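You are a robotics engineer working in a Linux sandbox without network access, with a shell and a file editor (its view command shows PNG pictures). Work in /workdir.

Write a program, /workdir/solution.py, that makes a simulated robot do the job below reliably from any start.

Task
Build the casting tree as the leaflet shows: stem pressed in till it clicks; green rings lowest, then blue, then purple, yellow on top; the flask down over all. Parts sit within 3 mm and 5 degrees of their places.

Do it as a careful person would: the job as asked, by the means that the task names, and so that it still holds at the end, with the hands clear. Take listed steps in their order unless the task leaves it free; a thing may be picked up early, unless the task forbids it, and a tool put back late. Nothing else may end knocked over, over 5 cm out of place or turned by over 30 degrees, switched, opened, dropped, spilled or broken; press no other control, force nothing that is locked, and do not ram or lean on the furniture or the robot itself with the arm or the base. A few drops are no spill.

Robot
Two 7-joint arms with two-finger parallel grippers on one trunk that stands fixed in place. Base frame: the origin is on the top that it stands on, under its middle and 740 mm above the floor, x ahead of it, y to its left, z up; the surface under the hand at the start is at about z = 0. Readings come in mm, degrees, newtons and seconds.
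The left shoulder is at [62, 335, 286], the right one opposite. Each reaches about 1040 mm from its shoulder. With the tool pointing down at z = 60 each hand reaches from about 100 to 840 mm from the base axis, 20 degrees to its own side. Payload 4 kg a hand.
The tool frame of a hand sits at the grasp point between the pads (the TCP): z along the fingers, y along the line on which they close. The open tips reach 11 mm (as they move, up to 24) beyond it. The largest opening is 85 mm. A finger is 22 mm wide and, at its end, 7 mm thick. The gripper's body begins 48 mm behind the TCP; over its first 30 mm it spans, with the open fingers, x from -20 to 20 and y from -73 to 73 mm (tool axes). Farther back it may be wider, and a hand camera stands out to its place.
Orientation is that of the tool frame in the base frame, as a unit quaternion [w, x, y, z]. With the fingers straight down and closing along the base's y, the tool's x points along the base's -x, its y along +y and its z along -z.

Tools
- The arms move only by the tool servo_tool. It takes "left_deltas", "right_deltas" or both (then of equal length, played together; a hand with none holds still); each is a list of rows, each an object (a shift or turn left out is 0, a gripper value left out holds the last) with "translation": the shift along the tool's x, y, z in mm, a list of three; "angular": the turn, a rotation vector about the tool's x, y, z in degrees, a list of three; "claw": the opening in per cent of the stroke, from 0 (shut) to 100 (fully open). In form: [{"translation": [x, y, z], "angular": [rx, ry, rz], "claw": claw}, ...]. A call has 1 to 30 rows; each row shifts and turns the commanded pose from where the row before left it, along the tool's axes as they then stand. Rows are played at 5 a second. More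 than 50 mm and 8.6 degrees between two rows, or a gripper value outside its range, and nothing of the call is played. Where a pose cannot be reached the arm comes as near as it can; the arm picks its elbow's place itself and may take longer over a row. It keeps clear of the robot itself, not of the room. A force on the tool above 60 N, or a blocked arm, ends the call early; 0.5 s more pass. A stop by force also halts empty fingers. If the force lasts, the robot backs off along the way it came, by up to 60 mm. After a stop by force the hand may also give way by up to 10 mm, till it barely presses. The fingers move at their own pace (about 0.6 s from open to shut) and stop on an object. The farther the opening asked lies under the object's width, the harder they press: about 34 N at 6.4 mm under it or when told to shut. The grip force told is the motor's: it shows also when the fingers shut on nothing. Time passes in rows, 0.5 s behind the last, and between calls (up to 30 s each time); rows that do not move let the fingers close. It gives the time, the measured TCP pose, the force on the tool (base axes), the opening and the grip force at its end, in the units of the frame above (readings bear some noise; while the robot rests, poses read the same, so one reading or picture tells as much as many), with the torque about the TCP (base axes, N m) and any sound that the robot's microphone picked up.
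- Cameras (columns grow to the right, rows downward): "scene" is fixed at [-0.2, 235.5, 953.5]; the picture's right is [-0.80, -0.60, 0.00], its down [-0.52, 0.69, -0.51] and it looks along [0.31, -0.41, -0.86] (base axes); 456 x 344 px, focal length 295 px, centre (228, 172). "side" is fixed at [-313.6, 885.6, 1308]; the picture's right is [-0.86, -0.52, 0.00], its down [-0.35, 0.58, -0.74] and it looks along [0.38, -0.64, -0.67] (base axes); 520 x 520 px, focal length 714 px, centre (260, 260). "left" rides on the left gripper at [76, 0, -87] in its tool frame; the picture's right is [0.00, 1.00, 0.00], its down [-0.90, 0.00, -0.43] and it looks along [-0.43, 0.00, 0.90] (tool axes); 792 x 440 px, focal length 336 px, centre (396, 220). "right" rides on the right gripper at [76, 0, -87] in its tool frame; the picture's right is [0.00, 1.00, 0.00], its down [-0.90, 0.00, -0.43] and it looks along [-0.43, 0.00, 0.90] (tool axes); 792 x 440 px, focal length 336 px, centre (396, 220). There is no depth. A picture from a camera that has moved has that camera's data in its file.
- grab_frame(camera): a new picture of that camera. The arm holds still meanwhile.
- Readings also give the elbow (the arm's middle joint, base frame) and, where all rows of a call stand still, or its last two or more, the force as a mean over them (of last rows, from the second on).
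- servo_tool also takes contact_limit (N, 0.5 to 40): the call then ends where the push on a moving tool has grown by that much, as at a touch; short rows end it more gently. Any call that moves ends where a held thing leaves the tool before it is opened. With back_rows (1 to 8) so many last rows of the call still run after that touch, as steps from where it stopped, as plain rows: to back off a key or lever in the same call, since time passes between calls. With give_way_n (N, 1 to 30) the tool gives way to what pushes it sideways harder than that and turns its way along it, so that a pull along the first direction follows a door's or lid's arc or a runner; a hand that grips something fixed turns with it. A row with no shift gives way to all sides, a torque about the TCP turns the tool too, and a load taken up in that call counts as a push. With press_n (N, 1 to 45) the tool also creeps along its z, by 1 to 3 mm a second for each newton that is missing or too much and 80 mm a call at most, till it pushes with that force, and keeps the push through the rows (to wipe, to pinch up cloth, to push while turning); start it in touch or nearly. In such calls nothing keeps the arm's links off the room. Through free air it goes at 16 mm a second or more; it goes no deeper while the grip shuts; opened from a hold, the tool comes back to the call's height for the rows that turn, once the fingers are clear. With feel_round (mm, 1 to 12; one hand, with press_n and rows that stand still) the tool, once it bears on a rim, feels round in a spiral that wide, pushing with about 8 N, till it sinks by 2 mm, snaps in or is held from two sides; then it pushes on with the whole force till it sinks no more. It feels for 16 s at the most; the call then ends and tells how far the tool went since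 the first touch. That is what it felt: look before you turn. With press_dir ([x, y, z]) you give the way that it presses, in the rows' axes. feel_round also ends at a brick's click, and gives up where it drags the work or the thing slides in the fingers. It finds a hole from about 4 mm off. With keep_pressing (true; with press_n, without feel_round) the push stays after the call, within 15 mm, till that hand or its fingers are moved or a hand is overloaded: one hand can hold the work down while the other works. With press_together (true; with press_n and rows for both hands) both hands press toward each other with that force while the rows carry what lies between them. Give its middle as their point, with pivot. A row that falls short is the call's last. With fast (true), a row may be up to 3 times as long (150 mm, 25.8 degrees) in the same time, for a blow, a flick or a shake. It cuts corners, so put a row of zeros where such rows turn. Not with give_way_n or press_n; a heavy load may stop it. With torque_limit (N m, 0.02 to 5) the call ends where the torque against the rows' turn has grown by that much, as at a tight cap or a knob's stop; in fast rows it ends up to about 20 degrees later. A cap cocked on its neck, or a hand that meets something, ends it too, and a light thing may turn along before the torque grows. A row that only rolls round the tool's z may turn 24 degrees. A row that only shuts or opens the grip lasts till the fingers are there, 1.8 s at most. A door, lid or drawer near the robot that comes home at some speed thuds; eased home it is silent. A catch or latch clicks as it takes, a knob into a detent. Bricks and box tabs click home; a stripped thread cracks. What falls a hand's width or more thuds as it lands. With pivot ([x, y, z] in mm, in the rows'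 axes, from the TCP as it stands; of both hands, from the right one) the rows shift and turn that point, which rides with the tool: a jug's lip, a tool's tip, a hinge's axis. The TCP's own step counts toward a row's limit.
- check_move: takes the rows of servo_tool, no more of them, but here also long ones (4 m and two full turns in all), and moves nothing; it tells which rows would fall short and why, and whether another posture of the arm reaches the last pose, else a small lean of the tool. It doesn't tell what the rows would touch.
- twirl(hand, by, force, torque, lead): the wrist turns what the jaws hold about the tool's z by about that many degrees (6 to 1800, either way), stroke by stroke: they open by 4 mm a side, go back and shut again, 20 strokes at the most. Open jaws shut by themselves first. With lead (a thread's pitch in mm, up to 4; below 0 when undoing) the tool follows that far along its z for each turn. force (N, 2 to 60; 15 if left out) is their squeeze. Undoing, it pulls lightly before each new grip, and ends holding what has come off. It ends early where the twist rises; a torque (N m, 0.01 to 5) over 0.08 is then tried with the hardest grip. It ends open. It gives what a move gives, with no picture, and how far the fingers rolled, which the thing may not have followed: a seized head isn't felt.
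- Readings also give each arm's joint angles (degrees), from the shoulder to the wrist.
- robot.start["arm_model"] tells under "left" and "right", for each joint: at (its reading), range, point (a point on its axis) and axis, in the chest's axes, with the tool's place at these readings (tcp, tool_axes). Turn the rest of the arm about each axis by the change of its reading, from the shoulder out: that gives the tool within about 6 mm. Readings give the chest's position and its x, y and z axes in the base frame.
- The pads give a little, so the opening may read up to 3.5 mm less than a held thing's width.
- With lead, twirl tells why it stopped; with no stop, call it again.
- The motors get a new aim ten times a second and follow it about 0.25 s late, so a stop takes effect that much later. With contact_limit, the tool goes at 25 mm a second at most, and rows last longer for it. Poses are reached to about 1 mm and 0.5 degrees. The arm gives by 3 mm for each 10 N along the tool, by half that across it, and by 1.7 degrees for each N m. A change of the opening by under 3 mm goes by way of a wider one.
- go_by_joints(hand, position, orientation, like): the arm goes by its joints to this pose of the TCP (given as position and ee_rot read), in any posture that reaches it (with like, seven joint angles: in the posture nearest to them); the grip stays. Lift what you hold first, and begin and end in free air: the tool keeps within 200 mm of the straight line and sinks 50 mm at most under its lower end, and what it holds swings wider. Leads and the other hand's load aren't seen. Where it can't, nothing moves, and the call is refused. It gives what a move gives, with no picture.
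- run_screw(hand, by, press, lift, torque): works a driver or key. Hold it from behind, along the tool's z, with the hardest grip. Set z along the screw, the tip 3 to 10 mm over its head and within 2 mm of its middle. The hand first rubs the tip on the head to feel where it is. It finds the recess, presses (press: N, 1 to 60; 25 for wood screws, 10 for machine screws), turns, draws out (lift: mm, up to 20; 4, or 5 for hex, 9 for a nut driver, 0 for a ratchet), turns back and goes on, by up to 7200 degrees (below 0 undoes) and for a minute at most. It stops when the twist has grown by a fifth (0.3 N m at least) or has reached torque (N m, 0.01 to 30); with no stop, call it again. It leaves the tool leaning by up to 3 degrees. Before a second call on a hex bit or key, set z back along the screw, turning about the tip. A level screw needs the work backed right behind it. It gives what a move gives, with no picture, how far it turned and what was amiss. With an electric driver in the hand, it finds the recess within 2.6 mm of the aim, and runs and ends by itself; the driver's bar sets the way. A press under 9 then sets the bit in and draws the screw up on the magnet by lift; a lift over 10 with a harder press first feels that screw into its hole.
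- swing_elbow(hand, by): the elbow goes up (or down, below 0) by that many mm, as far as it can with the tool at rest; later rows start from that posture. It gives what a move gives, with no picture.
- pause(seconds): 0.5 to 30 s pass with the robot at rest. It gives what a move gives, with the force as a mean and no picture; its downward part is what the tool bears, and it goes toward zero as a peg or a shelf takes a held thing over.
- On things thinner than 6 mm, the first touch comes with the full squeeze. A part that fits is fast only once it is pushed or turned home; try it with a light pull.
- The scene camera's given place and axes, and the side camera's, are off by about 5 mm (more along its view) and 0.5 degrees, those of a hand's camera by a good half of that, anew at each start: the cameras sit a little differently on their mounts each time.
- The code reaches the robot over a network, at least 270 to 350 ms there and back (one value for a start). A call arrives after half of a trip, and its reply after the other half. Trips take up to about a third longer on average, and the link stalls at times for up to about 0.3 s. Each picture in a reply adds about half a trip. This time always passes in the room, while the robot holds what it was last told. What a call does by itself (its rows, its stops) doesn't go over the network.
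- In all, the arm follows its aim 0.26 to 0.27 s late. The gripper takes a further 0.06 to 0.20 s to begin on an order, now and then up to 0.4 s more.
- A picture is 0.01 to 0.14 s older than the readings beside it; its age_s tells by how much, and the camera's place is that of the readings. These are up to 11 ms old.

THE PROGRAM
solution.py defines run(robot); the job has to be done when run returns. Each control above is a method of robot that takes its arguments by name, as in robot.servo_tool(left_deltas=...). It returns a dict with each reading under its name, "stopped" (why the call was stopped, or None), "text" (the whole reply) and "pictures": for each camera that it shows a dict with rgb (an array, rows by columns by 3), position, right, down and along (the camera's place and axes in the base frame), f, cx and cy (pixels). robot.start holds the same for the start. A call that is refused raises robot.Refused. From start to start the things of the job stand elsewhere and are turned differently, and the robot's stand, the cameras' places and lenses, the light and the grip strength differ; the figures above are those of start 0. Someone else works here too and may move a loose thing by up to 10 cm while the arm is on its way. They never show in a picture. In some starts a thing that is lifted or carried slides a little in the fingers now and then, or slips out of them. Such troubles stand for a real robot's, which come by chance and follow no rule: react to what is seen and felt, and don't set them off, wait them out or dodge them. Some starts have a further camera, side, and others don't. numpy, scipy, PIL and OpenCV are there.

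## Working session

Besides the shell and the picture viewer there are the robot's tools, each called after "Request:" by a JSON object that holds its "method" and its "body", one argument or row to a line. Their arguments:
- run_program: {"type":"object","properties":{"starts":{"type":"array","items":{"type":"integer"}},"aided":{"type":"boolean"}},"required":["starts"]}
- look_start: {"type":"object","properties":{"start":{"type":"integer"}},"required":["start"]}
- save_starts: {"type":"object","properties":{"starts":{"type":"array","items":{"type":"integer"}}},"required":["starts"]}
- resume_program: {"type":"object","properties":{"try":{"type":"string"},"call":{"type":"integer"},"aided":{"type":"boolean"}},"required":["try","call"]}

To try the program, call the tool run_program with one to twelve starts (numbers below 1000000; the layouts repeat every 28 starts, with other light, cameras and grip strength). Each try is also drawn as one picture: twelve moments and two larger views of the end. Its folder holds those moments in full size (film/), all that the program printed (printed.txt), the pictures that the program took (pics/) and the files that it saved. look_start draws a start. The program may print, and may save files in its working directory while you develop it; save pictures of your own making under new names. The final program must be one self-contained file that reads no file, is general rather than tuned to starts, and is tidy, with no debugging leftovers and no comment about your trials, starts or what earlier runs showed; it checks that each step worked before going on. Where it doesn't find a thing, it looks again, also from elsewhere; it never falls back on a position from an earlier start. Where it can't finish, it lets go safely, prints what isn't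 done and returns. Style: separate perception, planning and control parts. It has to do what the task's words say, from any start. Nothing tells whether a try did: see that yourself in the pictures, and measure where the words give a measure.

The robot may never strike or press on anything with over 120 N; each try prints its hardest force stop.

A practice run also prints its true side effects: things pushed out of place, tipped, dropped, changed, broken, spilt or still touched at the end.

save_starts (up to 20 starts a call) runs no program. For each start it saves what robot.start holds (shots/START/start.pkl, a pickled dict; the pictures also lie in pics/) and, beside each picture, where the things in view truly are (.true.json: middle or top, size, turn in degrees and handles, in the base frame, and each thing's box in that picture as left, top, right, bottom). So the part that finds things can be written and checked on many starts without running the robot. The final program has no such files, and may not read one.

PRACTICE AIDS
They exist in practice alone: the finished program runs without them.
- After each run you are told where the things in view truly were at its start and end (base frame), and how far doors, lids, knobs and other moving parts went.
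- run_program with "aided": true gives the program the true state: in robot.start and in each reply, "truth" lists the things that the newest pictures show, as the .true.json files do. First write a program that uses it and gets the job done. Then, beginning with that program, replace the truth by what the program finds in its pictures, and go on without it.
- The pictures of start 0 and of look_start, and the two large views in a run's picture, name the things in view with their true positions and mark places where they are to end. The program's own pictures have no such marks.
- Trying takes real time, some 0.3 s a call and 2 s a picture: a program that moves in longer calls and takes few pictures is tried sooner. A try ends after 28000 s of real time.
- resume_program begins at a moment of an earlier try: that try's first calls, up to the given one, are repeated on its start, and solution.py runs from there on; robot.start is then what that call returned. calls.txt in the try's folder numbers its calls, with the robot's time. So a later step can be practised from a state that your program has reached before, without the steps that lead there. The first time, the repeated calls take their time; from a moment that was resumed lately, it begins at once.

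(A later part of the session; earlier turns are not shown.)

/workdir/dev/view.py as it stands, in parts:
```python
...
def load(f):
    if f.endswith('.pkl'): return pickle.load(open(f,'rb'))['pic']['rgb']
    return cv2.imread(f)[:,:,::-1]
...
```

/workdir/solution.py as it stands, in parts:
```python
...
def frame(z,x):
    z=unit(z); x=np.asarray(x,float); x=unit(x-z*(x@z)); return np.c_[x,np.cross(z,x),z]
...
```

```bash
mkdir -p /workdir/src; cd /workdir/src; cat > 1_geometry.py <<'EOF'
"""Builds the casting tree: stem, green, blue and purple rings, the yellow ring, then the flask.

Units are millimetres, degrees and newtons. The parts of this file: geometry, models of the things
and of the hand, perception, planning, control, and the job that uses them.
"""
import itertools
from collections import namedtuple

import cv2
import numpy as np
from scipy import ndimage
from scipy.optimize import least_squares
from scipy.spatial import cKDTree
from scipy.spatial.transform import Rotation


# ======================================================================================
# Geometry
# ======================================================================================

EAST, NORTH, UP = np.eye(3)


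def unit(v):
    v = np.asarray(v, float)
    return v / np.linalg.norm(v, axis=-1, keepdims=True)


def turn(vector):
    """Rotation matrix (or matrices) of a rotation vector in degrees."""
    return Rotation.from_rotvec(np.radians(vector)).as_matrix()


def turn_vector(matrix):
    return np.degrees(Rotation.from_matrix(matrix).as_rotvec())


def angle_between(a, b):
    return float(np.degrees(np.arccos(np.clip(unit(a) @ unit(b), -1, 1))))


def heading(direction):
    return float(np.degrees(np.arctan2(direction[1], direction[0])))


class Pose:
    """A rigid placement; calling it maps points from its own frame to the outer one."""

    def __init__(self, p=(0, 0, 0), R=np.eye(3)):
        self.p, self.R = np.array(p, float), np.array(R, float)

    def __call__(self, points):
        return np.asarray(points) @ self.R.T + self.p

    def __matmul__(self, other):
        return Pose(self(other.p), self.R @ other.R)

    @property
    def axis(self):
        return self.R[:, 2]

    def inverse(self):
        return Pose(-self.p @ self.R, self.R.T)

    def shifted(self, step):
        """Moved by a step in the outer frame."""
        return Pose(self.p + step, self.R)

    def nudged(self, change):
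        """Moved and turned by six numbers in its own frame."""
        return self @ Pose(change[:3], turn(change[3:]))

    def offset_to(self, other):
        """The six numbers that nudge this pose onto the other."""
        return np.r_[(other.p - self.p) @ self.R, turn_vector(self.R.T @ other.R)]

    def apart(self, other):
        offset = self.offset_to(other)
        return np.linalg.norm(offset[:3]), np.linalg.norm(offset[3:])

    def toward(self, other, share):
        return self.nudged(self.offset_to(other) * share)


def spun(yaw, p=(0, 0, 0)):
    return Pose(p, turn(UP * yaw))


def pointing_down(p, yaw, lean=0.0):
    """A tool pose with the fingers down; a positive lean makes the camera look more steeply."""
    return Pose(p, turn(UP * yaw) @ np.diag([-1.0, 1.0, -1.0]) @ turn(NORTH * lean))


EOF
cat > 2_models.py <<'EOF'
# ======================================================================================
# Models of the things and of the hand
# ======================================================================================

class Shape:
    """A union of convex pieces, each spanned by two cross-sections of equally many points."""

    def __init__(self, pieces, spacing=1.6):
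        self.pieces = pieces
        self.corners = np.concatenate(pieces)
        skin = []
        for piece in pieces:
            a, b = np.split(piece, 2)
            steps = int(np.linalg.norm(b - a, axis=1).max() / spacing) + 2
            skin.append(np.linspace(a, b, steps).reshape(-1, 3))
        skin = np.concatenate(skin)
        self.skin = skin[np.unique(np.round(skin / spacing), axis=0, return_index=True)[1]]
        self.middle = self.skin.mean(0)
        self.radius = np.linalg.norm(self.skin - self.middle, axis=1).max()


def circle(radius, z, count=32):
    angles = np.arange(count) * 2 * np.pi / count
    return np.c_[radius * np.cos(angles), radius * np.sin(angles), np.full(count, z)]


def cone(z0, r0, z1, r1, count=32):
    return np.r_[circle(r0, z0, count), circle(r1, z1, count)]


def box(xs, ys, zs):
    return np.array([[x, y, z] for z in zs for x in xs for y in ys], float)


# A ring's frame: origin in the middle of the band, the peg along -z, the finger hole along y.
RING_BORE = 9.5
PEG_TIP = 31.0
RACK_TOP = 15.0
RACKED_HEIGHT = 35.0


def ring_shape(thick, wide, bevel, swell=(1, 1), head=None):
    """thick and wide give the band at the peg and at the top; swell says how late it grows."""
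    angles = np.linspace(0, 2 * np.pi, 33)
    height = (1 + np.cos(angles)) / 2
    outer = RING_BORE + thick[0] + (thick[1] - thick[0]) * height ** swell[0]
    half = (wide[0] + (wide[1] - wide[0]) * height ** swell[1]) / 2
    inner = np.full_like(outer, RING_BORE)
    r = np.stack([inner, inner + bevel, outer - bevel, outer] * 2, 1)
    y = np.stack([half - bevel, half, half, half - bevel], 1)
    y = np.c_[y, -y]
    sections = np.stack([r * np.sin(angles)[:, None], y, r * np.cos(angles)[:, None]], -1)
    pieces = [np.r_[a, b] for a, b in zip(sections, sections[1:])]
    pieces.append(cone(-PEG_TIP, 1.9, 0.3 - outer[16], 1.9, 16))
    if head:
        pieces.append(cone(outer[0] - 0.5, head[0], head[2], head[1], 16))
    return Shape(pieces)


# The stem's frame: origin in the middle of the grip on its top tube, x along a side of its foot.
STEM_FOOT = -109.5
STEM_TOP = 6.4
SOCKET_LEAN = 41.0
SOCKET_DEPTH = 11.0
TIERS = {"green": (-69.2, 45), "blue": (-42.3, 0), "purple": (-15.3, 45)}


def socket_mouths(colour):
    """Poses of the mouths for one colour in the stem's frame: z out of the hole, x level."""
    if colour == "yellow":
        return [Pose(UP * STEM_TOP)]
    height, first = TIERS[colour]
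    mouth = Pose([0, -15.85, height], turn(EAST * SOCKET_LEAN))
    return [spun(first + yaw) @ mouth for yaw in (0, 90, 180, 270)]


def stem_shape():
    profile = [(-93.4, 11.7), (-85.3, 6.45), (-12.0, 6.45), (-6.2, 4.9)]
    pieces = [cone(*a, *b) for a, b in zip(profile, profile[1:])]
    pieces += [cone(-6.2, 4.54, STEM_TOP, 4.54), box((-4.9, 4.9), (-4.9, 4.9), (STEM_FOOT, -93.4))]
    pieces += [mouth(cone(-17, 4.5, 0, 4.5, 24)) for tier in TIERS for mouth in socket_mouths(tier)]
    return Shape(pieces, 2.4)


# The base's frame: origin on the table under its middle, the two tabs along y.
BASE_FLOOR, BASE_LIP, BASE_RADIUS = 34.0, 46.0, 58.0
STEM_SEAT = 38.0 - STEM_FOOT
STEM_HOLE_DEPTH = 16.0

# The flask's frame: origin in the middle of its upper rim.
FLASK_RADIUS, FLASK_HEIGHT = 50.2, 152.0

SHAPES = {
    "green": ring_shape((1.69, 4.76), (4.71, 10.72), 0.85, (4.28, 3.98)),
    "blue": ring_shape((1.9, 1.75), (6.8, 6.9), 0.53),
    "purple": ring_shape((1.5, 1.65), (3.6, 3.6), 0.25, head=(2.53, 3.43, 13.6)),
    "yellow": ring_shape((1.7, 4.7), (4.7, 14.0), 0.85, (4.2, 4.0)),
    "stem": stem_shape(),
    "base": Shape([cone(26.5, BASE_RADIUS, BASE_LIP, BASE_RADIUS, 96), cone(0, 50, 26.5, 50, 96),
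                   cone(BASE_FLOOR, 51.6, BASE_LIP, 54, 96), cone(BASE_FLOOR, 51, BASE_FLOOR, 21, 96),
                   cone(BASE_FLOOR, 21, 54, 12.3)]
                  + [box((-12, 12), (y, y + 4), (0, 4)) for y in (-68, -64, -60, -56, 52, 56, 60, 64)], 3),
    "flask": Shape([cone(-FLASK_HEIGHT, 51, 0, 51, 96)], 3),
}

# The hand, in the tool frame.
CAMERA_MOUNT = Pose([76, 0, -87], np.c_[NORTH, unit([-0.9032, 0, -0.4292]), unit([-0.4292, 0, 0.9032])])
STROKE = 85.0
PAD_HALF_WIDTH = 11.0


def fingertip(gap):
    """How far the fingers reach beyond the tool's origin at this opening."""
    return 24.3 - 13.0 * ((gap / 2 - 4) / 38.7) ** 2


def pad_shape(gap):
    """The two pads with their rounded corners."""
    tip, arc = fingertip(gap), np.radians(np.linspace(0, 90, 5))
    face = [(side * (5.94 + 5.06 * np.cos(a)), tip - 5.06 + 5.06 * np.sin(a)) for side in (1, -1) for a in arc]
    face += [(PAD_HALF_WIDTH, tip - 37.5), (-PAD_HALF_WIDTH, tip - 37.5)]
    return Shape([np.array([[x, side * y, z] for y in (gap / 2, gap / 2 + 6.44) for x, z in face])
                  for side in (1, -1)], 20)


def finger_blocks(gap):
    """Convex blocks that enclose the fingers, for masking them in pictures."""
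    half, tip = gap / 2, fingertip(gap)
    finger = [box((-11, 11), (half, half + 7), (tip - 38, tip)),
              box((-9, 9), (half, half + 14), (tip - 44, tip - 5)),
              np.r_[box((-18, 18), (half + 1, half + 32), (tip - 56, tip - 41)),
                    box((-19, 19), (half / 3, 75), (-66, -64))]]
    return finger + [block * [1, -1, 1] for block in finger]


def hand_balls(gap):
    """Balls (x, y, z, radius) that enclose the hand; all but the pads' include a margin."""
    half, tip = gap / 2, fingertip(gap)
    finger = [(x, half + 3.3, tip - back, 3.6) for x in (-7.4, 0, 7.4) for back in (3.6, 10, 17, 24, 32)]
    finger += [(x, half + 8, tip - back, 5.5) for x in (-4, 4) for back in (11, 20, 29, 37)]
    finger += [(x, half + out, tip - 48, 10) for x in (-6, 6) for out in (10, 22)]
    for share in (0.3, 0.65, 1.0):
        z = tip - 48 - share * (38 + gap / 12)
        finger += [(x, half + 22 + share * (29 - 0.66 * half), z, 13) for x in (-7, 7)]
        finger += [(x, half + 10 + share * (2 - half), z, 12) for x in (-10, 10)]
    body = [(0, y, -78, 24) for y in (-26, 0, 26)] + [(0, 0, z, 44) for z in (-125, -160, -200, -240, -280)]
    body += [(x, y, -108, 14) for x, y, _ in circle(28, 0, 8)]
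    body += [(-45, y, z, 17) for y in (-9, 9) for z in (-91, -112)]
    body += [(81, 0, -99, 25), (55, 0, -116, 14)] + [(62, y, -153, 26) for y in (-28, 0, 28)]
    return np.array(finger + [(x, -y, z, r) for x, y, z, r in finger] + body, float)


EOF
cat > 5_control.py <<'EOF'
# ======================================================================================
# Control
# ======================================================================================

class Trouble(Exception):
    """A step did not go as planned; the job looks again and retries."""


class Arm:
    """One arm with its hand and camera. It tracks the commanded pose, which rows are relative to."""

    def __init__(self, robot, name):
        self.robot, self.name, self.reading = robot, name, robot.start
        self.side = 1 if name == "left" else -1
        self.chain = Chain(robot.start["arm_model"][name], robot.start["chest position"], self.side)
        self.camera = Camera()
        self.aim = self.pose
        self.load = None
        self.heard = ""

    def sense(self, key):
        return np.array(self.reading[f"{self.name}_{key}"], float)

    @property
    def pose(self):
        w, x, y, z = self.sense("ee_rot")
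        return Pose(self.sense("position"), Rotation.from_quat([x, y, z, w]).as_matrix())

    @property
    def joints(self):
        return self.sense("joint angles")

    @property
    def gap(self):
        return float(self.sense("finger_gap"))

    @property
    def force(self):
        """The push on the tool; a mean where the last call ended at rest."""
        return self.sense("mean force" if f"{self.name}_mean force" in self.reading else "force")

    def _take(self, reply):
        self.reading = reply
        self.heard += str(reply.get("heard") or "")

    def follow(self, poses, gap=None, rest=2, touch=None):
        """Plays one row per pose. With touch (N) it ends at a contact, and returns whether it did."""
        poses = list(poses)
        poses += [poses[-1] if poses else self.aim] * rest
        limits = {"contact_limit": touch} if touch else {}
        for first in range(0, len(poses), 30):
            track = [self.aim] + poses[first:first + 30]
            steps = [a.offset_to(b) for a, b in zip(track, track[1:])]
            rows = [{"translation": s[:3].round(4).tolist(), "angular": s[3:].round(4).tolist()} for s in steps]
            if gap is not None:
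                rows[0]["claw"] = float(np.clip(100 * gap / STROKE, 0, 100))
            self._take(self.robot.servo_tool(**{f"{self.name}_deltas": rows}, **limits))
            stopped = self.reading["stopped"]
            if not stopped:
                self.aim = track[-1]
            elif touch and "as was asked" in stopped:
                way = unit(track[-1].p - track[0].p + 1e-9)
                self.aim = Pose(track[0].p + way * ((self.pose.p - track[0].p) @ way), track[0].R)
                self.wait()
                return True
            else:
                self.aim = self.pose
                raise Trouble(f"the {self.name} arm was stopped: {stopped}")
        return False

    def move(self, *goals, step=45.0, **options):
        """Goes in straight lines through the goals."""
        poses, last = [], self.aim
        for goal in goals:
            poses += straight(last, goal, step)
            last = goal
        return self.follow(poses, **options)

    def wait(self, seconds=0.5):
        self._take(self.robot.pause(seconds=seconds))

    def open(self, gap):
        self.load = None
        self.follow([], gap=gap, rest=1)

    def shut(self):
        self.follow([], gap=0, rest=1)

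    def repose(self, joints):
        """Takes up another posture for the pose that the tool has."""
        x, y, z, w = Rotation.from_matrix(self.aim.R).as_quat().tolist()
        try:
            self._take(self.robot.go_by_joints(hand=self.name, position=self.aim.p.tolist(),
                                               orientation=[w, x, y, z], like=joints.tolist()))
        except self.robot.Refused:
            return
        if self.reading["stopped"]:
            self.aim = self.pose
            raise Trouble(f"the {self.name} arm was stopped: {self.reading['stopped']}")

    def look(self):
        picture = self.robot.grab_frame(camera=self.name)["pictures"][self.name]
        return self.camera.view(picture, self.pose.p, self.gap)


EOF
cat > 3a_camera.py <<'EOF'
# ======================================================================================
# Perception: cameras and colours
# ======================================================================================

class Camera:
    """A hand's camera, with what has been learnt about its mount and its colours."""

    def __init__(self):
        self.mount = CAMERA_MOUNT
        self.wood = None
        self.offsets = []

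    def view(self, picture, tool_position, gap):
        axes = Rotation.from_matrix(np.c_[picture["right"], picture["down"], picture["along"]]).as_matrix()
        tool = Pose(picture["position"], axes) @ CAMERA_MOUNT.inverse()
        self.offsets.append(tool.p - tool_position)
        tool.p = (tool.p - np.mean(self.offsets, 0) + tool_position) / 2
        return View(self, picture["rgb"], picture["f"], (picture["cx"], picture["cy"]), tool, gap)


class View:
    def __init__(self, camera, rgb, focal, centre, tool, gap):
        self.camera, self.rgb, self.tool, self.gap = camera, np.asarray(rgb), tool, gap
        self.focal, self.centre = focal, np.array(centre) - 0.5

EOF
cat > 4a_kin.py <<'EOF'
# ======================================================================================
# Planning
# ======================================================================================

def straight(start, goal, step=45.0):
    """The poses after start on the straight way to goal, one for each row."""
    distance, angle = start.apart(goal)
    count = int(np.ceil(max(distance / step, angle / 8.0) - 1e-6))
    return [start.toward(goal, k / count) for k in range(1, count + 1)]


class Chain:
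    """Kinematics of one arm, for many postures at once."""

    def __init__(self, model, chest, side):
        self.side = side
        self.zero, self.limits = np.array(model["at"]), np.array(model["range"])
        self.points, self.axes = np.array(model["point"]) + chest, unit(model["axis"])
        self.tool = Pose(np.add(model["tcp"], chest), Rotation.from_matrix(np.transpose(model["tool_axes"])).as_matrix())
        self.skews = np.array([np.cross(np.eye(3), axis) for axis in self.axes])

    def forward(self, joints):
        """Tool positions and axes, and each joint's place and axis."""
        angles = np.radians(np.atleast_2d(joints) - self.zero)[..., None, None]
        R, t = np.tile(np.eye(3), (len(angles), 1, 1)), np.zeros((len(angles), 3))
        places, axes = [], []
        for j, skew in enumerate(self.skews):
            places.append(R @ self.points[j] + t)
            axes.append(R @ self.axes[j])
            R = R @ (np.eye(3) + np.sin(angles[:, j]) * skew + (1 - np.cos(angles[:, j])) * (skew @ skew))
            t = places[-1] - R @ self.points[j]
        return R @ self.tool.p + t, R @ self.tool.R, np.stack(places, 1), np.stack(axes, 1)

    def poses(self, joints):
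        return [Pose(p, R) for p, R in zip(*self.forward(joints)[:2])]

    def solve(self, poses, seeds=None, rounds=45):
        """Elbow-up postures for the poses, and how far each stays from the limits (below 0: none found)."""
        p, R = np.array([pose.p for pose in poses]), np.array([pose.R for pose in poses])
        if seeds is None:
            reach = p - 300 * R[:, :, 2] - self.points[1]
            seeds = np.tile([0.0, 25, 0, 95, 0, 60, 0], (len(p), 1))
            seeds[:, 0] = np.degrees(np.arctan2(reach[:, 1], reach[:, 0])) * self.axes[0, 2]
        q = np.array(np.broadcast_to(seeds, (len(p), 7)), float)
        for k in range(rounds):
            at, axes_now, places, axes = self.forward(q)
            error = np.c_[(p - at) / 300, Rotation.from_matrix(R @ axes_now.transpose(0, 2, 1)).as_rotvec()]
            Jt = np.concatenate([np.cross(axes, at[:, None] - places) / 300, axes], 2)
            J = Jt.transpose(0, 2, 1)
            inverse = Jt @ np.linalg.inv(J @ Jt + 1e-3 * np.eye(6))
            step = (inverse @ error[..., None])[..., 0]
            if k < rounds - 5:
                wish = np.cross(axes, places[:, 3:4] - places)[..., 2] / 400 * (np.arange(7) < 3)
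                wish += (np.clip(self.limits[:, 0] + 25 - q, 0, None) - np.clip(q - self.limits[:, 1] + 25, 0, None)) / 40
                step += 0.3 * (wish - (inverse @ (J @ wish[..., None]))[..., 0])
            q += np.degrees(step * np.minimum(1, 0.5 / np.abs(step).max(1, keepdims=True).clip(1e-9)))
            q[:, ::2] = (q[:, ::2] + 180) % 360 - 180
        at, axes_now, _, _ = self.forward(q)
        reached = (np.linalg.norm(p - at, axis=1) < 1) & (np.linalg.norm(R - axes_now, axis=(1, 2)) < 0.02)
        return q, np.where(reached, self.slack(q), -1.0)

    def slack(self, joints):
        return np.minimum(joints - self.limits[:, 0], self.limits[:, 1] - joints).min(-1)


EOF
cat > t_survey.py <<'EOF'
import pickle
SURVEY = [(400, -400, 335, 85, 0), (470, -330, 335, 130, 0), (540, -250, 345, 180, 14), (330, -170, 335, 180, -4), (400, -130, 335, 230, 10), (340, -330, 335, 262, 0)]
def run(robot):
    arms = {n: Arm(robot, n) for n in ("left", "right")}; log = []
    def go(arm, goal):
        a = arm.aim.shifted(UP * max(0, 335 - arm.aim.p[2])); qa, _ = arm.chain.solve([a], arm.joints); qb, s = arm.chain.solve([goal])
        dense = arm.chain.poses(np.linspace(qa[0], qb[0], 120)); path = [a]
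        for i, p in enumerate(dense[:-1]):
            d, an = path[-1].apart(dense[i + 1])
            if d > 44 or an > 7.9: path.append(p)
        arm.move(*path, goal, gap=85)
        print(arm.name, qb[0].round(), s.round(), arm.joints, (arm.pose.p - goal.p).round(1), arm.reading['time'])
    def park(arm): go(arm, pointing_down([330, arm.side * 560 - 50, 380], -arm.side * 90))
    park(arms['left'])
    for n in ('right', 'left'):
        arm = arms[n]
        for x, y, z, yaw, lean in SURVEY:
            go(arm, pointing_down([x, y if n == 'right' else -130 - y, z], -arm.side * yaw, lean))
            pic = robot.grab_frame(camera=n); v = arm.camera.view(pic['pictures'][n], arm.pose.p, arm.gap)
            log.append(dict(name=n, rgb=v.rgb, f=v.focal, p=v.tool.p, R=v.tool.R, gap=v.gap, truth=pic.get('truth'), offs=arm.camera.offsets[-1]))
        if n == 'right': park(arm)
    pickle.dump(dict(views=log, start={k: v for k, v in robot.start.items() if k != 'pictures'}), open('survey.pkl', 'wb'))
EOF
cat 1_geometry.py 2_models.py 3a_camera.py 4a_kin.py 5_control.py t_survey.py > ../solution.py; cd ..; python - <<'EOF'
import pickle,numpy as np
from solution import *
np.set_printoptions(suppress=True)
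class R: start=pickle.load(open('shots/0/start.pkl','rb'))
for n in('left','right'):
    a=Arm(R,n); print(a.chain.axes[0])
    P=[pointing_down([x, y if n == 'right' else -130 - y, z], -a.side * yaw, lean) for x,y,z,yaw,lean in SURVEY]+[pointing_down([330, a.side * 560 - 50, 380], -a.side * 90)]
    q,s=a.chain.solve(P); print(q.round(),s.round()); print([(p@CAMERA_MOUNT).axis.round(2) for p in P])
print({k:len(s.skin) for k,s in SHAPES.items()},len(hand_balls(30)))
EOF
```

```text
[ 0.  0. -1.]
[[  26.    5.   18.   97.   -2.   79. -103.]
 [  26.   16.   11.   82.   -3.   82.  -64.]
 [  32.   20.    7.   77.    4.   71.  -27.]
 [  51.   14.    8.   86.   -5.   84.  -42.]
 [  43.   15.    0.   84.   -1.   71.    7.]
 [  14.    0.  -10.  101.    0.   79.   57.]
 [ -24.    1.   10.   92.   -0.   87.  -56.]] [38. 35. 46. 33. 46. 38. 30.]
[array([ 0.04, -0.43, -0.9 ]), array([-0.28, -0.33, -0.9 ]), array([-0.2 , -0.  , -0.98]), array([-0.49, -0.  , -0.87]), array([-0.17,  0.2 , -0.96]), array([-0.06,  0.43, -0.9 ]), array([ 0.  , -0.43, -0.9 ])]
[0. 0. 1.]
[[  2.   5.  15.  96.  -1.  79. -81.]
 [  7.  14.   9.  86.  -2.  81. -48.]
 [ 14.  14.   4.  85.   2.  67. -11.]
 [ 34.   3.   6.  98.  -2.  82. -28.]
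 [ 23.   5.  -4.  97.  -4.  69.  23.]
 [-13.  -4. -12. 105.  -1.  79.  83.]
 [-39.  10.   9.  82.  -2.  88. -42.]] [38. 36. 50. 35. 48. 38. 29.]
[array([ 0.04,  0.43, -0.9 ]), array([-0.28,  0.33, -0.9 ]), array([-0.2 ,  0.  , -0.98]), array([-0.49,  0.  , -0.87]), array([-0.17, -0.2 , -0.96]), array([-0.06, -0.43, -0.9 ]), array([ 0.  ,  0.43, -0.9 ])]
{'green': 360, 'blue': 292, 'purple': 298, 'yellow': 372, 'stem': 2010, 'base': 3120, 'flask': 4784} 103
```

Request:
{"method": "run_program", "body": {
  "starts": [2,3,6,7,8,10,11,12,18,23,25,27],
  "aided": true
}}

```text
start 2: the program ran to its end; ended at 62 s after 28 calls; force stops 0; side effects: none; picture: runs/013_start2/film.png
truly, at the start (base frame, mm): signet ring pattern middle [152.0, 87.0, 26.0], turned -54.0 degrees; signet ring pattern middle [172.0, 50.0, 26.0], turned -66.0 degrees; signet ring pattern middle [193.0, 14.0, 26.0], turned -58.0 degrees; signet ring pattern middle [214.0, -23.0, 26.0], turned -70.0 degrees; plain band pattern middle [192.0, 109.0, 25.0], turned -54.0 degrees; plain band pattern middle [213.0, 73.0, 25.0], turned -66.0 degrees; plain band pattern middle [233.0, 36.0, 25.0], turned -58.0 degrees; plain band pattern middle [254.0, 0.0, 25.0], turned -70.0 degrees; claw ring pattern middle [319.0, -293.0, 26.0], turned -57.0 degrees; claw ring pattern middle [338.0, -330.0, 26.0], turned -69.0 degrees; claw ring pattern middle [357.0, -368.0, 26.0], turned -61.0 degrees; claw ring pattern middle [376.0, -405.0, 26.0], turned -73.0 degrees; crest ring pattern middle [453.0, -189.0, 4.0], turned 1.0 degrees; casting flask middle [329.0, -510.0, 76.0], turned 92.0 degrees; wax stem middle [443.0, -113.0, 58.0], turned -138.0 degrees; casting tree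 leaflet middle [604.0, -123.0, 133.0], turned -90.0 degrees
truly, at the end (base frame, mm): signet ring pattern middle [152.0, 87.0, 26.0], turned -54.0 degrees; signet ring pattern middle [172.0, 50.0, 26.0], turned -66.0 degrees; signet ring pattern middle [193.0, 14.0, 26.0], turned -58.0 degrees; signet ring pattern middle [214.0, -23.0, 26.0], turned -70.0 degrees; plain band pattern middle [192.0, 109.0, 25.0], turned -54.0 degrees; plain band pattern middle [213.0, 73.0, 25.0], turned -66.0 degrees; plain band pattern middle [233.0, 36.0, 25.0], turned -58.0 degrees; plain band pattern middle [254.0, 0.0, 25.0], turned -70.0 degrees; claw ring pattern middle [319.0, -293.0, 26.0], turned -57.0 degrees; claw ring pattern middle [338.0, -330.0, 26.0], turned -69.0 degrees; claw ring pattern middle [357.0, -368.0, 26.0], turned -61.0 degrees; claw ring pattern middle [376.0, -405.0, 26.0], turned -73.0 degrees; crest ring pattern middle [453.0, -189.0, 4.0], turned 1.0 degrees; casting flask middle [329.0, -510.0, 76.0], turned 92.0 degrees; wax stem middle [443.0, -113.0, 58.0], turned -138.0 degrees; window frame middle [389.0, 295.0, 6.0], turned -90.0 degrees
left [-24.   1.  10.  92.  -0.  87. -56.] [30.] [  5.8   0.6  40.5  92.6  -0.3  86.7 -55.2] [1.4 0.3 0. ] 10.4
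right [  1.   5.  15.  96.  -1.  79. -82.] [38.] [ 41.2   7.   60.2  97.2  -6.   79.4 -75. ] [ 0.1  0.5 -0.2] 20.6
right [  7.  14.   9.  86.  -2.  81. -48.] [36.] [ 34.9  16.5  47.5  86.7 -12.   82.2 -36.9] [ 0.5  0.2 -1. ] 23.7
right [ 14.  14.   4.  85.   2.  67. -11.] [50.] [36.8 15.2 34.5 85.5 -8.1 68.  -2.1] [0.  0.4 0.6] 26.9
right [ 34.   3.   6.  98.  -2.  82. -28.] [35.] [ 53.9   3.   27.3  98.9  -3.3  82.1 -26. ] [ 0.9 -0.1 -0.7] 29.9
right [23.  5. -5. 97. -4. 69. 23.] [48.] [49.   4.7 24.  97.5 -6.6 69.3 26.6] [-0.7  0.1  0.1] 33.2
right [-14.  -4. -13. 105.  -1.  79.  83.] [38.] [ 41.   -6.   37.3 106.    3.7  78.9  77.5] [ 0.5 -0.2 -0.5] 36.1
right [-40.  10.   8.  82.  -1.  88. -42.] [29.] [  3.3  16.3  67.7  82.9 -14.9  90.7 -26.7] [ 0.3 -1.   0.2] 42.7
left [  26.    5.   18.   97.   -2.   79. -103.] [38.] [  27.9    4.8   19.8   96.7   -1.6   78.8 -102.9] [ 0.1 -1.1 -1. ] 45.5
left [ 26.  16.  11.  82.  -3.  82. -64.] [35.] [ 29.7  16.4  17.1  82.6  -4.9  81.5 -62.4] [ 0.3  0.4 -1.9] 48.6
left [ 32.  20.   7.  77.   4.  71. -27.] [46.] [ 31.9  20.1   7.   76.5   3.7  71.2 -26.3] [-0.2 -0.2 -0.4] 51.8
left [ 51.  14.   8.  86.  -5.  84. -42.] [33.] [ 44.5  13.5  -0.3  85.8  -2.6  83.3 -44.5] [-0.8  1.3  0.4] 54.9
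left [43. 15.  0. 84. -1. 71.  7.] [46.] [37.5 15.4 -7.6 84.3  1.  70.3  5. ] [-0.1  0.1 -0.3] 58.1
left [ 14.   0. -10. 101.   0.  79.  57.] [38.] [ 2.030e+01  3.000e-01 -4.900e+00  1.013e+02  1.000e-01  7.830e+01
  5.670e+01] [-0.7 -2.7 -1.3] 60.9

start 3: the program ran to its end; ended at 63 s after 28 calls; force stops 0; side effects: none; picture: runs/013_start3/film.png
truly, at the start (base frame, mm): signet ring pattern middle [231.0, 238.0, 26.0], turned -108.0 degrees; signet ring pattern middle [213.0, 200.0, 26.0], turned -120.0 degrees; signet ring pattern middle [195.0, 162.0, 26.0], turned -112.0 degrees; signet ring pattern middle [177.0, 124.0, 26.0], turned -124.0 degrees; plain band pattern middle [272.0, 218.0, 25.0], turned -108.0 degrees; plain band pattern middle [236.0, 142.0, 25.0], turned -112.0 degrees; crest ring pattern middle [597.0, -273.0, 4.0], turned -22.0 degrees; casting flask middle [415.0, -383.0, 76.0], turned 22.0 degrees; wax stem middle [313.0, 27.0, 58.0], turned -44.0 degrees; stem rest middle [419.0, 100.0, 9.0], turned -90.0 degrees; thumb nut middle [484.0, 415.0, 8.0], turned 90.0 degrees; casting tree leaflet middle [603.0, -12.0, 133.0], turned -92.0 degrees; window frame middle [389.0, 395.0, 6.0], turned -90.0 degrees; thumb nut middle [484.0, 490.0, 8.0], turned 90.0 degrees; drilled block middle [225.0, 171.0, 8.0], turned -115.0 degrees; window frame middle [269.0, 395.0, 6.0], turned -90.0 degrees
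truly, at the end (base frame, mm): signet ring pattern middle [231.0, 238.0, 26.0], turned -108.0 degrees; signet ring pattern middle [213.0, 200.0, 26.0], turned -120.0 degrees; signet ring pattern middle [195.0, 162.0, 26.0], turned -112.0 degrees; signet ring pattern middle [177.0, 124.0, 26.0], turned -124.0 degrees; plain band pattern middle [272.0, 218.0, 25.0], turned -108.0 degrees; plain band pattern middle [254.0, 180.0, 25.0], turned -120.0 degrees; plain band pattern middle [236.0, 142.0, 25.0], turned -112.0 degrees; plain band pattern middle [219.0, 104.0, 25.0], turned -124.0 degrees; claw ring pattern middle [208.0, -121.0, 26.0], turned -96.0 degrees; claw ring pattern middle [198.0, -162.0, 26.0], turned -108.0 degrees; claw ring pattern middle [189.0, -203.0, 26.0], turned -100.0 degrees; claw ring pattern middle [179.0, -244.0, 26.0], turned -112.0 degrees; crest ring pattern middle [597.0, -273.0, 4.0], turned -22.0 degrees; casting flask middle [415.0, -383.0, 76.0], turned 22.0 degrees; wax stem middle [313.0, 27.0, 58.0], turned -44.0 degrees; drilled block middle [225.0, 171.0, 8.0], turned -115.0 degrees
truly, parts that move: mailer left back ear turns from 90 (shut) to 0 (open) degrees: 0 at the start, 0 to 0 on the way, 0 at the end; mailer left lid wing turns from 90 (shut) to 0 (open) degrees: 0 at the start, 0 to 0 on the way, 0 at the end; mailer left side turns from 90 (shut) to 0 (open) degrees: 0 at the start, 0 to 0 on the way, 0 at the end
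left [-24.   1.  10.  92.  -0.  87. -56.] [30.] [-25.    1.3   9.2  91.8  -0.2  87.  -55.7] [0.  0.1 0.1] 10.7
right [  2.   5.  15.  96.  -1.  79. -81.] [38.] [ -3.4   5.1   9.4  96.   -0.8  79.  -82. ] [ 0.5 -0.7  0.3] 20.9
right [  7.  14.   9.  86.  -2.  81. -47.] [36.] [  0.8  13.5   1.1  85.7  -0.1  80.7 -49.6] [-0.7  0.   0.6] 24.1
right [ 14.  14.   4.  85.   2.  67. -11.] [50.] [  4.4  14.5  -8.8  84.6   5.6  67.6 -14.2] [-0.5  0.5 -0.5] 27.4
right [ 34.   3.   6.  98.  -2.  82. -28.] [35.] [ 14.3   3.8 -15.1  97.7  -1.1  81.9 -29.5] [0.7 0.3 0.2] 30.4
right [23.  5. -4. 97. -4. 69. 23.] [48.] [ 11.4   5.8 -17.8  96.3  -1.7  69.   21.4] [ 0.1 -0.1  0.4] 33.8
right [-13.  -4. -12. 105.  -1.  79.  83.] [38.] [ -4.9  -3.9  -4.5 104.7  -0.3  79.1  82.3] [-0.4  1.1  2. ] 36.8
right [-39.  10.   9.  82.  -2.  88. -42.] [29.] [-26.9  10.3  24.5  82.5  -4.3  88.2 -39. ] [-0.8 -0.7 -0.8] 43.8
left [  26.    5.   18.   97.   -2.   79. -103.] [38.] [   0.6    5.2  -10.2   96.     0.9   79.  -105.7] [-1.9  0.1 -0.2] 46.6
left [ 26.  16.  11.  82.  -3.  82. -64.] [35.] [  3.1  17.6 -20.4  81.6   6.2  81.8 -73.4] [-1.  -0.3 -0.5] 49.7
left [ 32.  20.   6.  77.   4.  71. -27.] [46.] [  9.   22.6 -28.4  75.8  19.3  73.2 -38.5] [-0.4  0.2 -1.3] 53.0
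left [ 51.  14.   8.  86.  -5.  84. -42.] [33.] [ 18.8  17.1 -35.6  84.7   6.9  83.7 -54.5] [-0.7 -0.1 -0.9] 56.2
left [43. 15.  0. 84. -1. 71.  7.] [46.] [ 12.8  20.5 -44.   82.9  15.4  72.5  -7.2] [-0.5 -0.4  1. ] 59.6
left [ 14.   0. -10. 101.   0.  79.  57.] [38.] [-23.9   1.5 -48.8 100.6   1.1  78.2  56.7] [-0.6  1.7 -1.2] 62.7

start 6: the program ran to its end; ended at 63 s after 28 calls; force stops 0; side effects: none; picture: runs/013_start6/film.png
truly, at the start (base frame, mm): signet ring pattern middle [187.0, 189.0, 26.0], turned -64.0 degrees; signet ring pattern middle [200.0, 150.0, 26.0], turned -76.0 degrees; signet ring pattern middle [214.0, 110.0, 26.0], turned -68.0 degrees; signet ring pattern middle [227.0, 70.0, 26.0], turned -80.0 degrees; plain band pattern middle [230.0, 204.0, 25.0], turned -64.0 degrees; plain band pattern middle [244.0, 164.0, 25.0], turned -76.0 degrees; plain band pattern middle [257.0, 125.0, 25.0], turned -68.0 degrees; plain band pattern middle [271.0, 85.0, 25.0], turned -80.0 degrees; claw ring pattern middle [290.0, -213.0, 26.0], turned -104.0 degrees; claw ring pattern middle [274.0, -252.0, 26.0], turned -116.0 degrees; claw ring pattern middle [259.0, -292.0, 26.0], turned -108.0 degrees; claw ring pattern middle [244.0, -331.0, 26.0], turned -120.0 degrees; crest ring pattern middle [359.0, 37.0, 7.0], turned -28.0 degrees; casting flask middle [433.0, -306.0, 76.0], turned -95.0 degrees; wax stem middle [507.0, 179.0, 58.0], turned 84.0 degrees; casting tree leaflet middle [616.0, -74.0, 133.0], turned -86.0 degrees
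truly, at the end (base frame, mm): signet ring pattern middle [187.0, 189.0, 26.0], turned -64.0 degrees; signet ring pattern middle [200.0, 150.0, 26.0], turned -76.0 degrees; signet ring pattern middle [214.0, 110.0, 26.0], turned -68.0 degrees; signet ring pattern middle [227.0, 70.0, 26.0], turned -80.0 degrees; plain band pattern middle [230.0, 204.0, 25.0], turned -64.0 degrees; plain band pattern middle [244.0, 164.0, 25.0], turned -76.0 degrees; plain band pattern middle [257.0, 125.0, 25.0], turned -68.0 degrees; plain band pattern middle [271.0, 85.0, 25.0], turned -80.0 degrees; claw ring pattern middle [290.0, -213.0, 26.0], turned -104.0 degrees; claw ring pattern middle [274.0, -252.0, 26.0], turned -116.0 degrees; claw ring pattern middle [259.0, -292.0, 26.0], turned -108.0 degrees; claw ring pattern middle [244.0, -331.0, 26.0], turned -120.0 degrees; crest ring pattern middle [359.0, 37.0, 7.0], turned -28.0 degrees; casting flask middle [433.0, -306.0, 76.0], turned -95.0 degrees; wax stem middle [507.0, 179.0, 58.0], turned 84.0 degrees; stem rest middle [419.0, 100.0, 9.0], turned -90.0 degrees
left [-24.   1.  10.  92.  -0.  87. -56.] [30.] [-46.9   2.  -13.7  91.2   0.6  87.1 -56.9] [ 0.2 -0.7 -0.3] 10.4
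right [  2.   5.  15.  96.  -1.  79. -81.] [38.] [ -9.1   5.2   2.9  95.9  -0.3  78.9 -83. ] [ 0.   0.4 -0.3] 21.2
right [  7.  14.   9.  86.  -2.  81. -48.] [36.] [ -4.3  14.   -5.3  85.    1.2  81.2 -50.8] [0.4 0.  0.7] 24.4
right [ 14.  14.   4.  85.   2.  67. -11.] [50.] [ -0.2  14.9 -15.   84.4   7.7  67.7 -15.9] [ 0.   0.3 -0.1] 27.7
right [ 34.   3.   6.  98.  -2.  82. -28.] [35.] [  9.    3.7 -20.7  97.9  -0.5  81.9 -29.5] [-1.2 -2.8  0.3] 30.9
right [23.  5. -4. 97. -4. 69. 23.] [48.] [  6.1   6.1 -23.3  96.3  -1.3  68.7  21.5] [ 0.8 -1.3  0. ] 34.2
right [-13.  -4. -12. 105.  -1.  79.  83.] [38.] [-10.6  -3.8  -9.6 104.9  -0.6  78.7  83.1] [0.  0.5 0.6] 37.3
right [-39.  10.   9.  82.  -2.  88. -42.] [29.] [-30.8  10.2  19.6  82.3  -3.5  88.1 -39.9] [-0.4 -0.4 -0.8] 44.0
left [  26.    5.   18.   97.   -1.   79. -103.] [38.] [ -22.     7.4  -36.    95.1    4.3   79.1 -109.5] [ 0.2  0.8 -1. ] 46.8
left [ 26.  16.  11.  82.  -3.  82. -64.] [35.] [-12.8  22.  -44.9  80.9  15.4  83.4 -81.8] [ 0.1  0.7 -1.1] 49.9
left [ 32.  20.   6.  77.   4.  71. -27.] [46.] [ -4.7  28.4 -53.8  75.3  32.8  77.6 -48.1] [-0.3  0.1  0. ] 53.3
left [ 51.  14.   8.  86.  -5.  84. -42.] [33.] [  5.4  23.3 -59.2  83.9  16.6  85.8 -64.2] [-0.1 -1.2  0.2] 56.5
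left [43. 15.  0. 84. -1. 71.  7.] [46.] [ -0.1  30.6 -72.   82.7  32.5  78.1 -21.4] [ 0.4 -0.  -0.2] 59.9
left [ 14.   0. -10. 101.   0.  79.  57.] [38.] [ -43.7   30.5 -103.2   99.7   29.6   88.1   19.5] [1.2 1.2 0.6] 62.8

start 7: the program ran to its end; ended at 63 s after 28 calls; force stops 0; side effects: none; picture: runs/013_start7/film.png
truly, at the start (base frame, mm): signet ring pattern middle [225.0, 191.0, 26.0], turned -83.0 degrees; signet ring pattern middle [234.0, 150.0, 26.0], turned -75.0 degrees; signet ring pattern middle [243.0, 109.0, 26.0], turned -87.0 degrees; plain band pattern middle [261.0, 242.0, 25.0], turned -71.0 degrees; plain band pattern middle [270.0, 201.0, 25.0], turned -83.0 degrees; plain band pattern middle [279.0, 160.0, 25.0], turned -75.0 degrees; plain band pattern middle [288.0, 119.0, 25.0], turned -87.0 degrees; claw ring pattern middle [215.0, -159.0, 26.0], turned -77.0 degrees; claw ring pattern middle [219.0, -200.0, 26.0], turned -89.0 degrees; claw ring pattern middle [224.0, -242.0, 26.0], turned -81.0 degrees; claw ring pattern middle [229.0, -284.0, 26.0], turned -93.0 degrees; crest ring pattern middle [42.0, -136.0, 4.0], turned -105.0 degrees; casting flask middle [385.0, -258.0, 76.0], turned 157.0 degrees; wax stem middle [387.0, -40.0, 58.0], turned 176.0 degrees; casting tree leaflet middle [546.0, 133.0, 133.0], turned -91.0 degrees; thumb nut middle [434.0, 465.0, 8.0], turned 90.0 degrees
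truly, at the end (base frame, mm): signet ring pattern middle [216.0, 232.0, 26.0], turned -71.0 degrees; signet ring pattern middle [225.0, 191.0, 26.0], turned -83.0 degrees; signet ring pattern middle [234.0, 150.0, 26.0], turned -75.0 degrees; signet ring pattern middle [243.0, 109.0, 26.0], turned -87.0 degrees; plain band pattern middle [261.0, 242.0, 25.0], turned -71.0 degrees; plain band pattern middle [270.0, 201.0, 25.0], turned -83.0 degrees; plain band pattern middle [279.0, 160.0, 25.0], turned -75.0 degrees; plain band pattern middle [288.0, 119.0, 25.0], turned -87.0 degrees; claw ring pattern middle [215.0, -159.0, 26.0], turned -77.0 degrees; claw ring pattern middle [219.0, -200.0, 26.0], turned -89.0 degrees; claw ring pattern middle [224.0, -242.0, 26.0], turned -81.0 degrees; claw ring pattern middle [229.0, -284.0, 26.0], turned -93.0 degrees; crest ring pattern middle [42.0, -136.0, 4.0], turned -105.0 degrees; casting flask middle [385.0, -258.0, 76.0], turned 157.0 degrees; wax stem middle [387.0, -40.0, 58.0], turned 176.0 degrees; casting tree leaflet middle [546.0, 133.0, 133.0], turned -91.0 degrees
truly, parts that move: mailer left lid wing turns from 90 (shut) to 0 (open) degrees: 0 at the start, 0 to 0 on the way, 0 at the end
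left [-24.   1.  10.  92.  -0.  87. -56.] [30.] [-55.3   2.2 -22.2  90.9   0.7  86.8 -57. ] [1.2 0.6 0.9] 10.7
right [  2.   5.  15.  96.  -1.  79. -82.] [38.] [  0.8   5.1  14.5  96.1  -1.5  78.9 -81. ] [ 0.6 -1.7 -0.3] 21.2
right [  7.  14.   9.  86.  -2.  81. -48.] [36.] [  4.2  13.8   6.1  85.6  -1.6  80.8 -48.3] [ 0.6 -1.2 -1. ] 24.4
right [ 14.  14.   4.  85.   2.  67. -11.] [50.] [  7.9  14.2  -4.1  84.6   4.2  67.6 -12.8] [-0.2 -0.5 -0.1] 27.7
right [ 34.   3.   6.  98.  -2.  82. -28.] [35.] [ 18.2   3.9 -11.   97.5  -1.2  82.2 -29.2] [1.3 0.  0.5] 30.9
right [23.  5. -4. 97. -4. 69. 23.] [48.] [ 15.1   5.5 -13.5  96.6  -2.5  68.7  22.4] [ 0.3 -0.1  0.3] 34.1
right [-13.  -4. -12. 105.  -1.  79.  83.] [38.] [-9.000e-01 -4.300e+00  1.000e-01  1.055e+02 -2.000e-01  7.860e+01
  8.280e+01] [-1.6 -2.4 -0.4] 37.2
right [-39.  10.   9.  82.  -2.  88. -42.] [29.] [-23.8  10.5  28.6  82.4  -5.2  88.4 -37.8] [-0.8 -0.8 -0.2] 43.9
left [  26.    5.   18.   97.   -1.   79. -103.] [38.] [ -23.3    7.5  -37.8   94.8    4.6   79.2 -109.9] [ 0.7 -1.1  1.2] 46.8
left [ 26.  16.  11.  82.  -3.  82. -64.] [35.] [-13.6  22.8 -47.   80.   16.6  84.2 -82.7] [ 2.5 -0.9  1.7] 49.9
left [ 32.  20.   6.  77.   4.  71. -27.] [46.] [ -6.   29.6 -56.9  75.3  34.9  78.4 -49.5] [ 0.6 -0.1 -0.7] 53.1
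left [ 51.  14.   8.  86.  -5.  84. -42.] [33.] [  3.9  24.4 -62.4  83.7  18.2  86.4 -65.6] [ 0.3 -1.2  1.5] 56.3
left [43. 15. -0. 84. -1. 71.  7.] [46.] [ -0.4  31.1 -73.7  82.7  33.5  78.8 -22.2] [-1.5  0.6  1.4] 59.6
left [ 14.   0. -11. 101.   0.  79.  57.] [38.] [ -42.4   33.  -105.7  100.3   31.7   89.7   15.9] [-1.8  0.9 -0.7] 62.6

start 8: the program ran to its end; ended at 57 s after 27 calls; force stops 0; side effects: none; picture: runs/013_start8/film.png
truly, at the start (base frame, mm): signet ring pattern middle [255.0, 243.0, 26.0], turned -84.0 degrees; signet ring pattern middle [254.0, 201.0, 26.0], turned -96.0 degrees; signet ring pattern middle [254.0, 159.0, 26.0], turned -88.0 degrees; signet ring pattern middle [253.0, 117.0, 26.0], turned -100.0 degrees; plain band pattern middle [301.0, 242.0, 25.0], turned -84.0 degrees; plain band pattern middle [300.0, 200.0, 25.0], turned -96.0 degrees; plain band pattern middle [300.0, 158.0, 25.0], turned -88.0 degrees; plain band pattern middle [299.0, 116.0, 25.0], turned -100.0 degrees; claw ring pattern middle [188.0, -192.0, 26.0], turned -56.0 degrees; claw ring pattern middle [206.0, -229.0, 26.0], turned -68.0 degrees; claw ring pattern middle [225.0, -267.0, 26.0], turned -60.0 degrees; claw ring pattern middle [244.0, -304.0, 26.0], turned -72.0 degrees; crest ring pattern middle [235.0, -3.0, 4.0], turned -99.0 degrees; casting flask middle [441.0, -127.0, 76.0], turned 59.0 degrees; wax stem middle [154.0, 70.0, 58.0], turned 26.0 degrees; casting tree leaflet middle [623.0, -50.0, 133.0], turned -90.0 degrees
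truly, at the end (base frame, mm): signet ring pattern middle [255.0, 243.0, 26.0], turned -84.0 degrees; signet ring pattern middle [254.0, 201.0, 26.0], turned -96.0 degrees; signet ring pattern middle [254.0, 159.0, 26.0], turned -88.0 degrees; signet ring pattern middle [253.0, 117.0, 26.0], turned -100.0 degrees; plain band pattern middle [301.0, 242.0, 25.0], turned -84.0 degrees; plain band pattern middle [300.0, 200.0, 25.0], turned -96.0 degrees; plain band pattern middle [300.0, 158.0, 25.0], turned -88.0 degrees; plain band pattern middle [299.0, 116.0, 25.0], turned -100.0 degrees; claw ring pattern middle [188.0, -192.0, 26.0], turned -56.0 degrees; claw ring pattern middle [206.0, -229.0, 26.0], turned -68.0 degrees; claw ring pattern middle [225.0, -267.0, 26.0], turned -60.0 degrees; claw ring pattern middle [244.0, -304.0, 26.0], turned -72.0 degrees; crest ring pattern middle [235.0, -3.0, 4.0], turned -99.0 degrees; casting flask middle [441.0, -127.0, 76.0], turned 59.0 degrees; wax stem middle [154.0, 70.0, 58.0], turned 26.0 degrees; drilled block middle [277.0, 179.0, 8.0], turned -91.0 degrees
left [-24.   1.  10.  92.  -0.  87. -56.] [30.] [ 17.3   0.6  52.5  92.7  -0.6  87.  -54.6] [ 1.2 -0.4 -0.3] 4.0
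right [  2.   5.  15.  96.  -1.  79. -81.] [38.] [ -4.3   5.3   8.2  95.9  -0.6  79.  -82.3] [ 0.6  0.  -0.7] 14.7
right [  7.  14.   9.  86.  -2.  81. -48.] [36.] [ -0.2  13.9   0.   85.3   0.   80.9 -49.9] [ 0.7 -0.4 -0.6] 17.9
right [ 14.  14.   4.  85.   2.  67. -11.] [50.] [  3.2  14.5 -10.   84.6   5.7  67.7 -14.1] [-0.9 -0.6 -0.3] 21.3
right [ 34.   3.   6.  98.  -2.  82. -28.] [35.] [ 13.1   3.9 -16.2  97.7  -1.1  82.1 -29.1] [ 0.2 -0.5 -0.3] 24.5
right [23.  5. -4. 97. -4. 69. 23.] [48.] [ 10.    5.9 -18.8  96.4  -2.   68.9  22.1] [ 0.6 -1.4 -0.3] 27.8
right [-13.  -4. -12. 105.  -1.  79.  83.] [38.] [ -6.4  -3.6  -5.3 104.9  -0.5  78.7  83.1] [ 0.9 -0.8 -0.8] 30.9
right [-39.  10.   9.  82.  -2.  88. -42.] [29.] [-27.2  10.4  23.6  82.1  -4.   88.4 -39.6] [1.4 0.2 0.2] 37.7
left [  26.    5.   18.   97.   -2.   79. -103.] [38.] [  38.4    5.    31.2   96.6   -2.5   79.4 -101.8] [-0.5 -2.4  0.2] 40.5
left [ 26.  16.  11.  82.  -3.  82. -64.] [35.] [ 37.3  17.   27.6  82.6  -7.9  82.5 -59.7] [-1.1 -0.4  0.5] 43.7
left [ 32.  20.   7.  77.   4.  71. -27.] [46.] [ 38.6  20.2  16.8  76.7  -0.1  71.3 -23.4] [-0.8 -0.6  0.6] 47.1
left [ 51.  14.   8.  86.  -5.  84. -42.] [33.] [ 51.5  14.4   9.   84.8  -5.   84.3 -41.8] [ 1.8 -2.1  0.2] 50.3
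left [43. 15.  0. 84. -1. 71.  7.] [46.] [46.2 14.9  4.  84.7 -2.5 70.4  8.2] [-0.3  0.7  0.6] 53.7
left [ 14.   0. -10. 101.   0.  79.  57.] [38.] [ 30.5  -0.2   5.9 101.5   0.   78.6  57.5] [0.  0.6 0.6] 56.7

start 10: the program ran to its end; ended at 55 s after 27 calls; force stops 0; side effects: none; picture: runs/013_start10/film.png
truly, at the start (base frame, mm): signet ring pattern middle [249.0, 252.0, 26.0], turned -107.0 degrees; signet ring pattern middle [232.0, 213.0, 26.0], turned -119.0 degrees; signet ring pattern middle [214.0, 175.0, 26.0], turned -111.0 degrees; signet ring pattern middle [197.0, 137.0, 26.0], turned -123.0 degrees; plain band pattern middle [291.0, 233.0, 25.0], turned -107.0 degrees; plain band pattern middle [273.0, 194.0, 25.0], turned -119.0 degrees; plain band pattern middle [256.0, 156.0, 25.0], turned -111.0 degrees; plain band pattern middle [239.0, 118.0, 25.0], turned -123.0 degrees; claw ring pattern middle [222.0, -187.0, 26.0], turned -86.0 degrees; claw ring pattern middle [219.0, -229.0, 26.0], turned -98.0 degrees; claw ring pattern middle [217.0, -271.0, 26.0], turned -90.0 degrees; claw ring pattern middle [215.0, -313.0, 26.0], turned -102.0 degrees; crest ring pattern middle [113.0, 13.0, 4.0], turned 71.0 degrees; casting flask middle [390.0, -183.0, 76.0], turned -103.0 degrees; wax stem middle [58.0, 91.0, 58.0], turned -8.0 degrees; thumb nut middle [434.0, 465.0, 8.0], turned 90.0 degrees
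truly, at the end (base frame, mm): signet ring pattern middle [249.0, 252.0, 26.0], turned -107.0 degrees; signet ring pattern middle [232.0, 213.0, 26.0], turned -119.0 degrees; signet ring pattern middle [214.0, 175.0, 26.0], turned -111.0 degrees; signet ring pattern middle [197.0, 137.0, 26.0], turned -123.0 degrees; plain band pattern middle [291.0, 233.0, 25.0], turned -107.0 degrees; plain band pattern middle [273.0, 194.0, 25.0], turned -119.0 degrees; plain band pattern middle [256.0, 156.0, 25.0], turned -111.0 degrees; plain band pattern middle [239.0, 118.0, 25.0], turned -123.0 degrees; claw ring pattern middle [222.0, -187.0, 26.0], turned -86.0 degrees; claw ring pattern middle [219.0, -229.0, 26.0], turned -98.0 degrees; claw ring pattern middle [217.0, -271.0, 26.0], turned -90.0 degrees; claw ring pattern middle [215.0, -313.0, 26.0], turned -102.0 degrees; crest ring pattern middle [113.0, 13.0, 4.0], turned 71.0 degrees; casting flask middle [390.0, -183.0, 76.0], turned -103.0 degrees; wax stem middle [58.0, 91.0, 58.0], turned -8.0 degrees; stem rest middle [369.0, 150.0, 9.0], turned -90.0 degrees
truly, parts that move: mailer left lid wing turns from 90 (shut) to 0 (open) degrees: 0 at the start, 0 to 0 on the way, 0 at the end
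left [-24.   1.  10.  92.  -0.  87. -56.] [30.] [  7.8   0.6  42.8  92.5  -0.5  87.2 -55.1] [0.4 0.2 0.9] 3.9
right [  2.   5.  15.  96.  -1.  79. -81.] [38.] [ 27.9   5.4  44.4  96.9  -3.8  79.3 -77.8] [-0.6 -0.4  1.1] 14.2
right [  7.  14.   9.  86.  -2.  81. -48.] [36.] [ 29.2  15.   38.8  86.5  -9.2  81.8 -40. ] [-1.   0.6  0.6] 17.2
right [ 14.  14.   4.  85.   2.  67. -11.] [50.] [31.2 14.7 26.7 85.2 -5.4 67.9 -4.8] [0.7 1.3 0.3] 20.5
right [ 34.   3.   6.  98.  -2.  82. -28.] [35.] [ 44.5   2.6  16.9  98.2  -2.6  82.8 -27.3] [-1.5 -0.6  4. ] 23.5
right [23.  5. -4. 97. -4. 69. 23.] [48.] [40.1  4.7 14.2 97.3 -5.7 69.  25.4] [-0.2  0.5  0.1] 26.8
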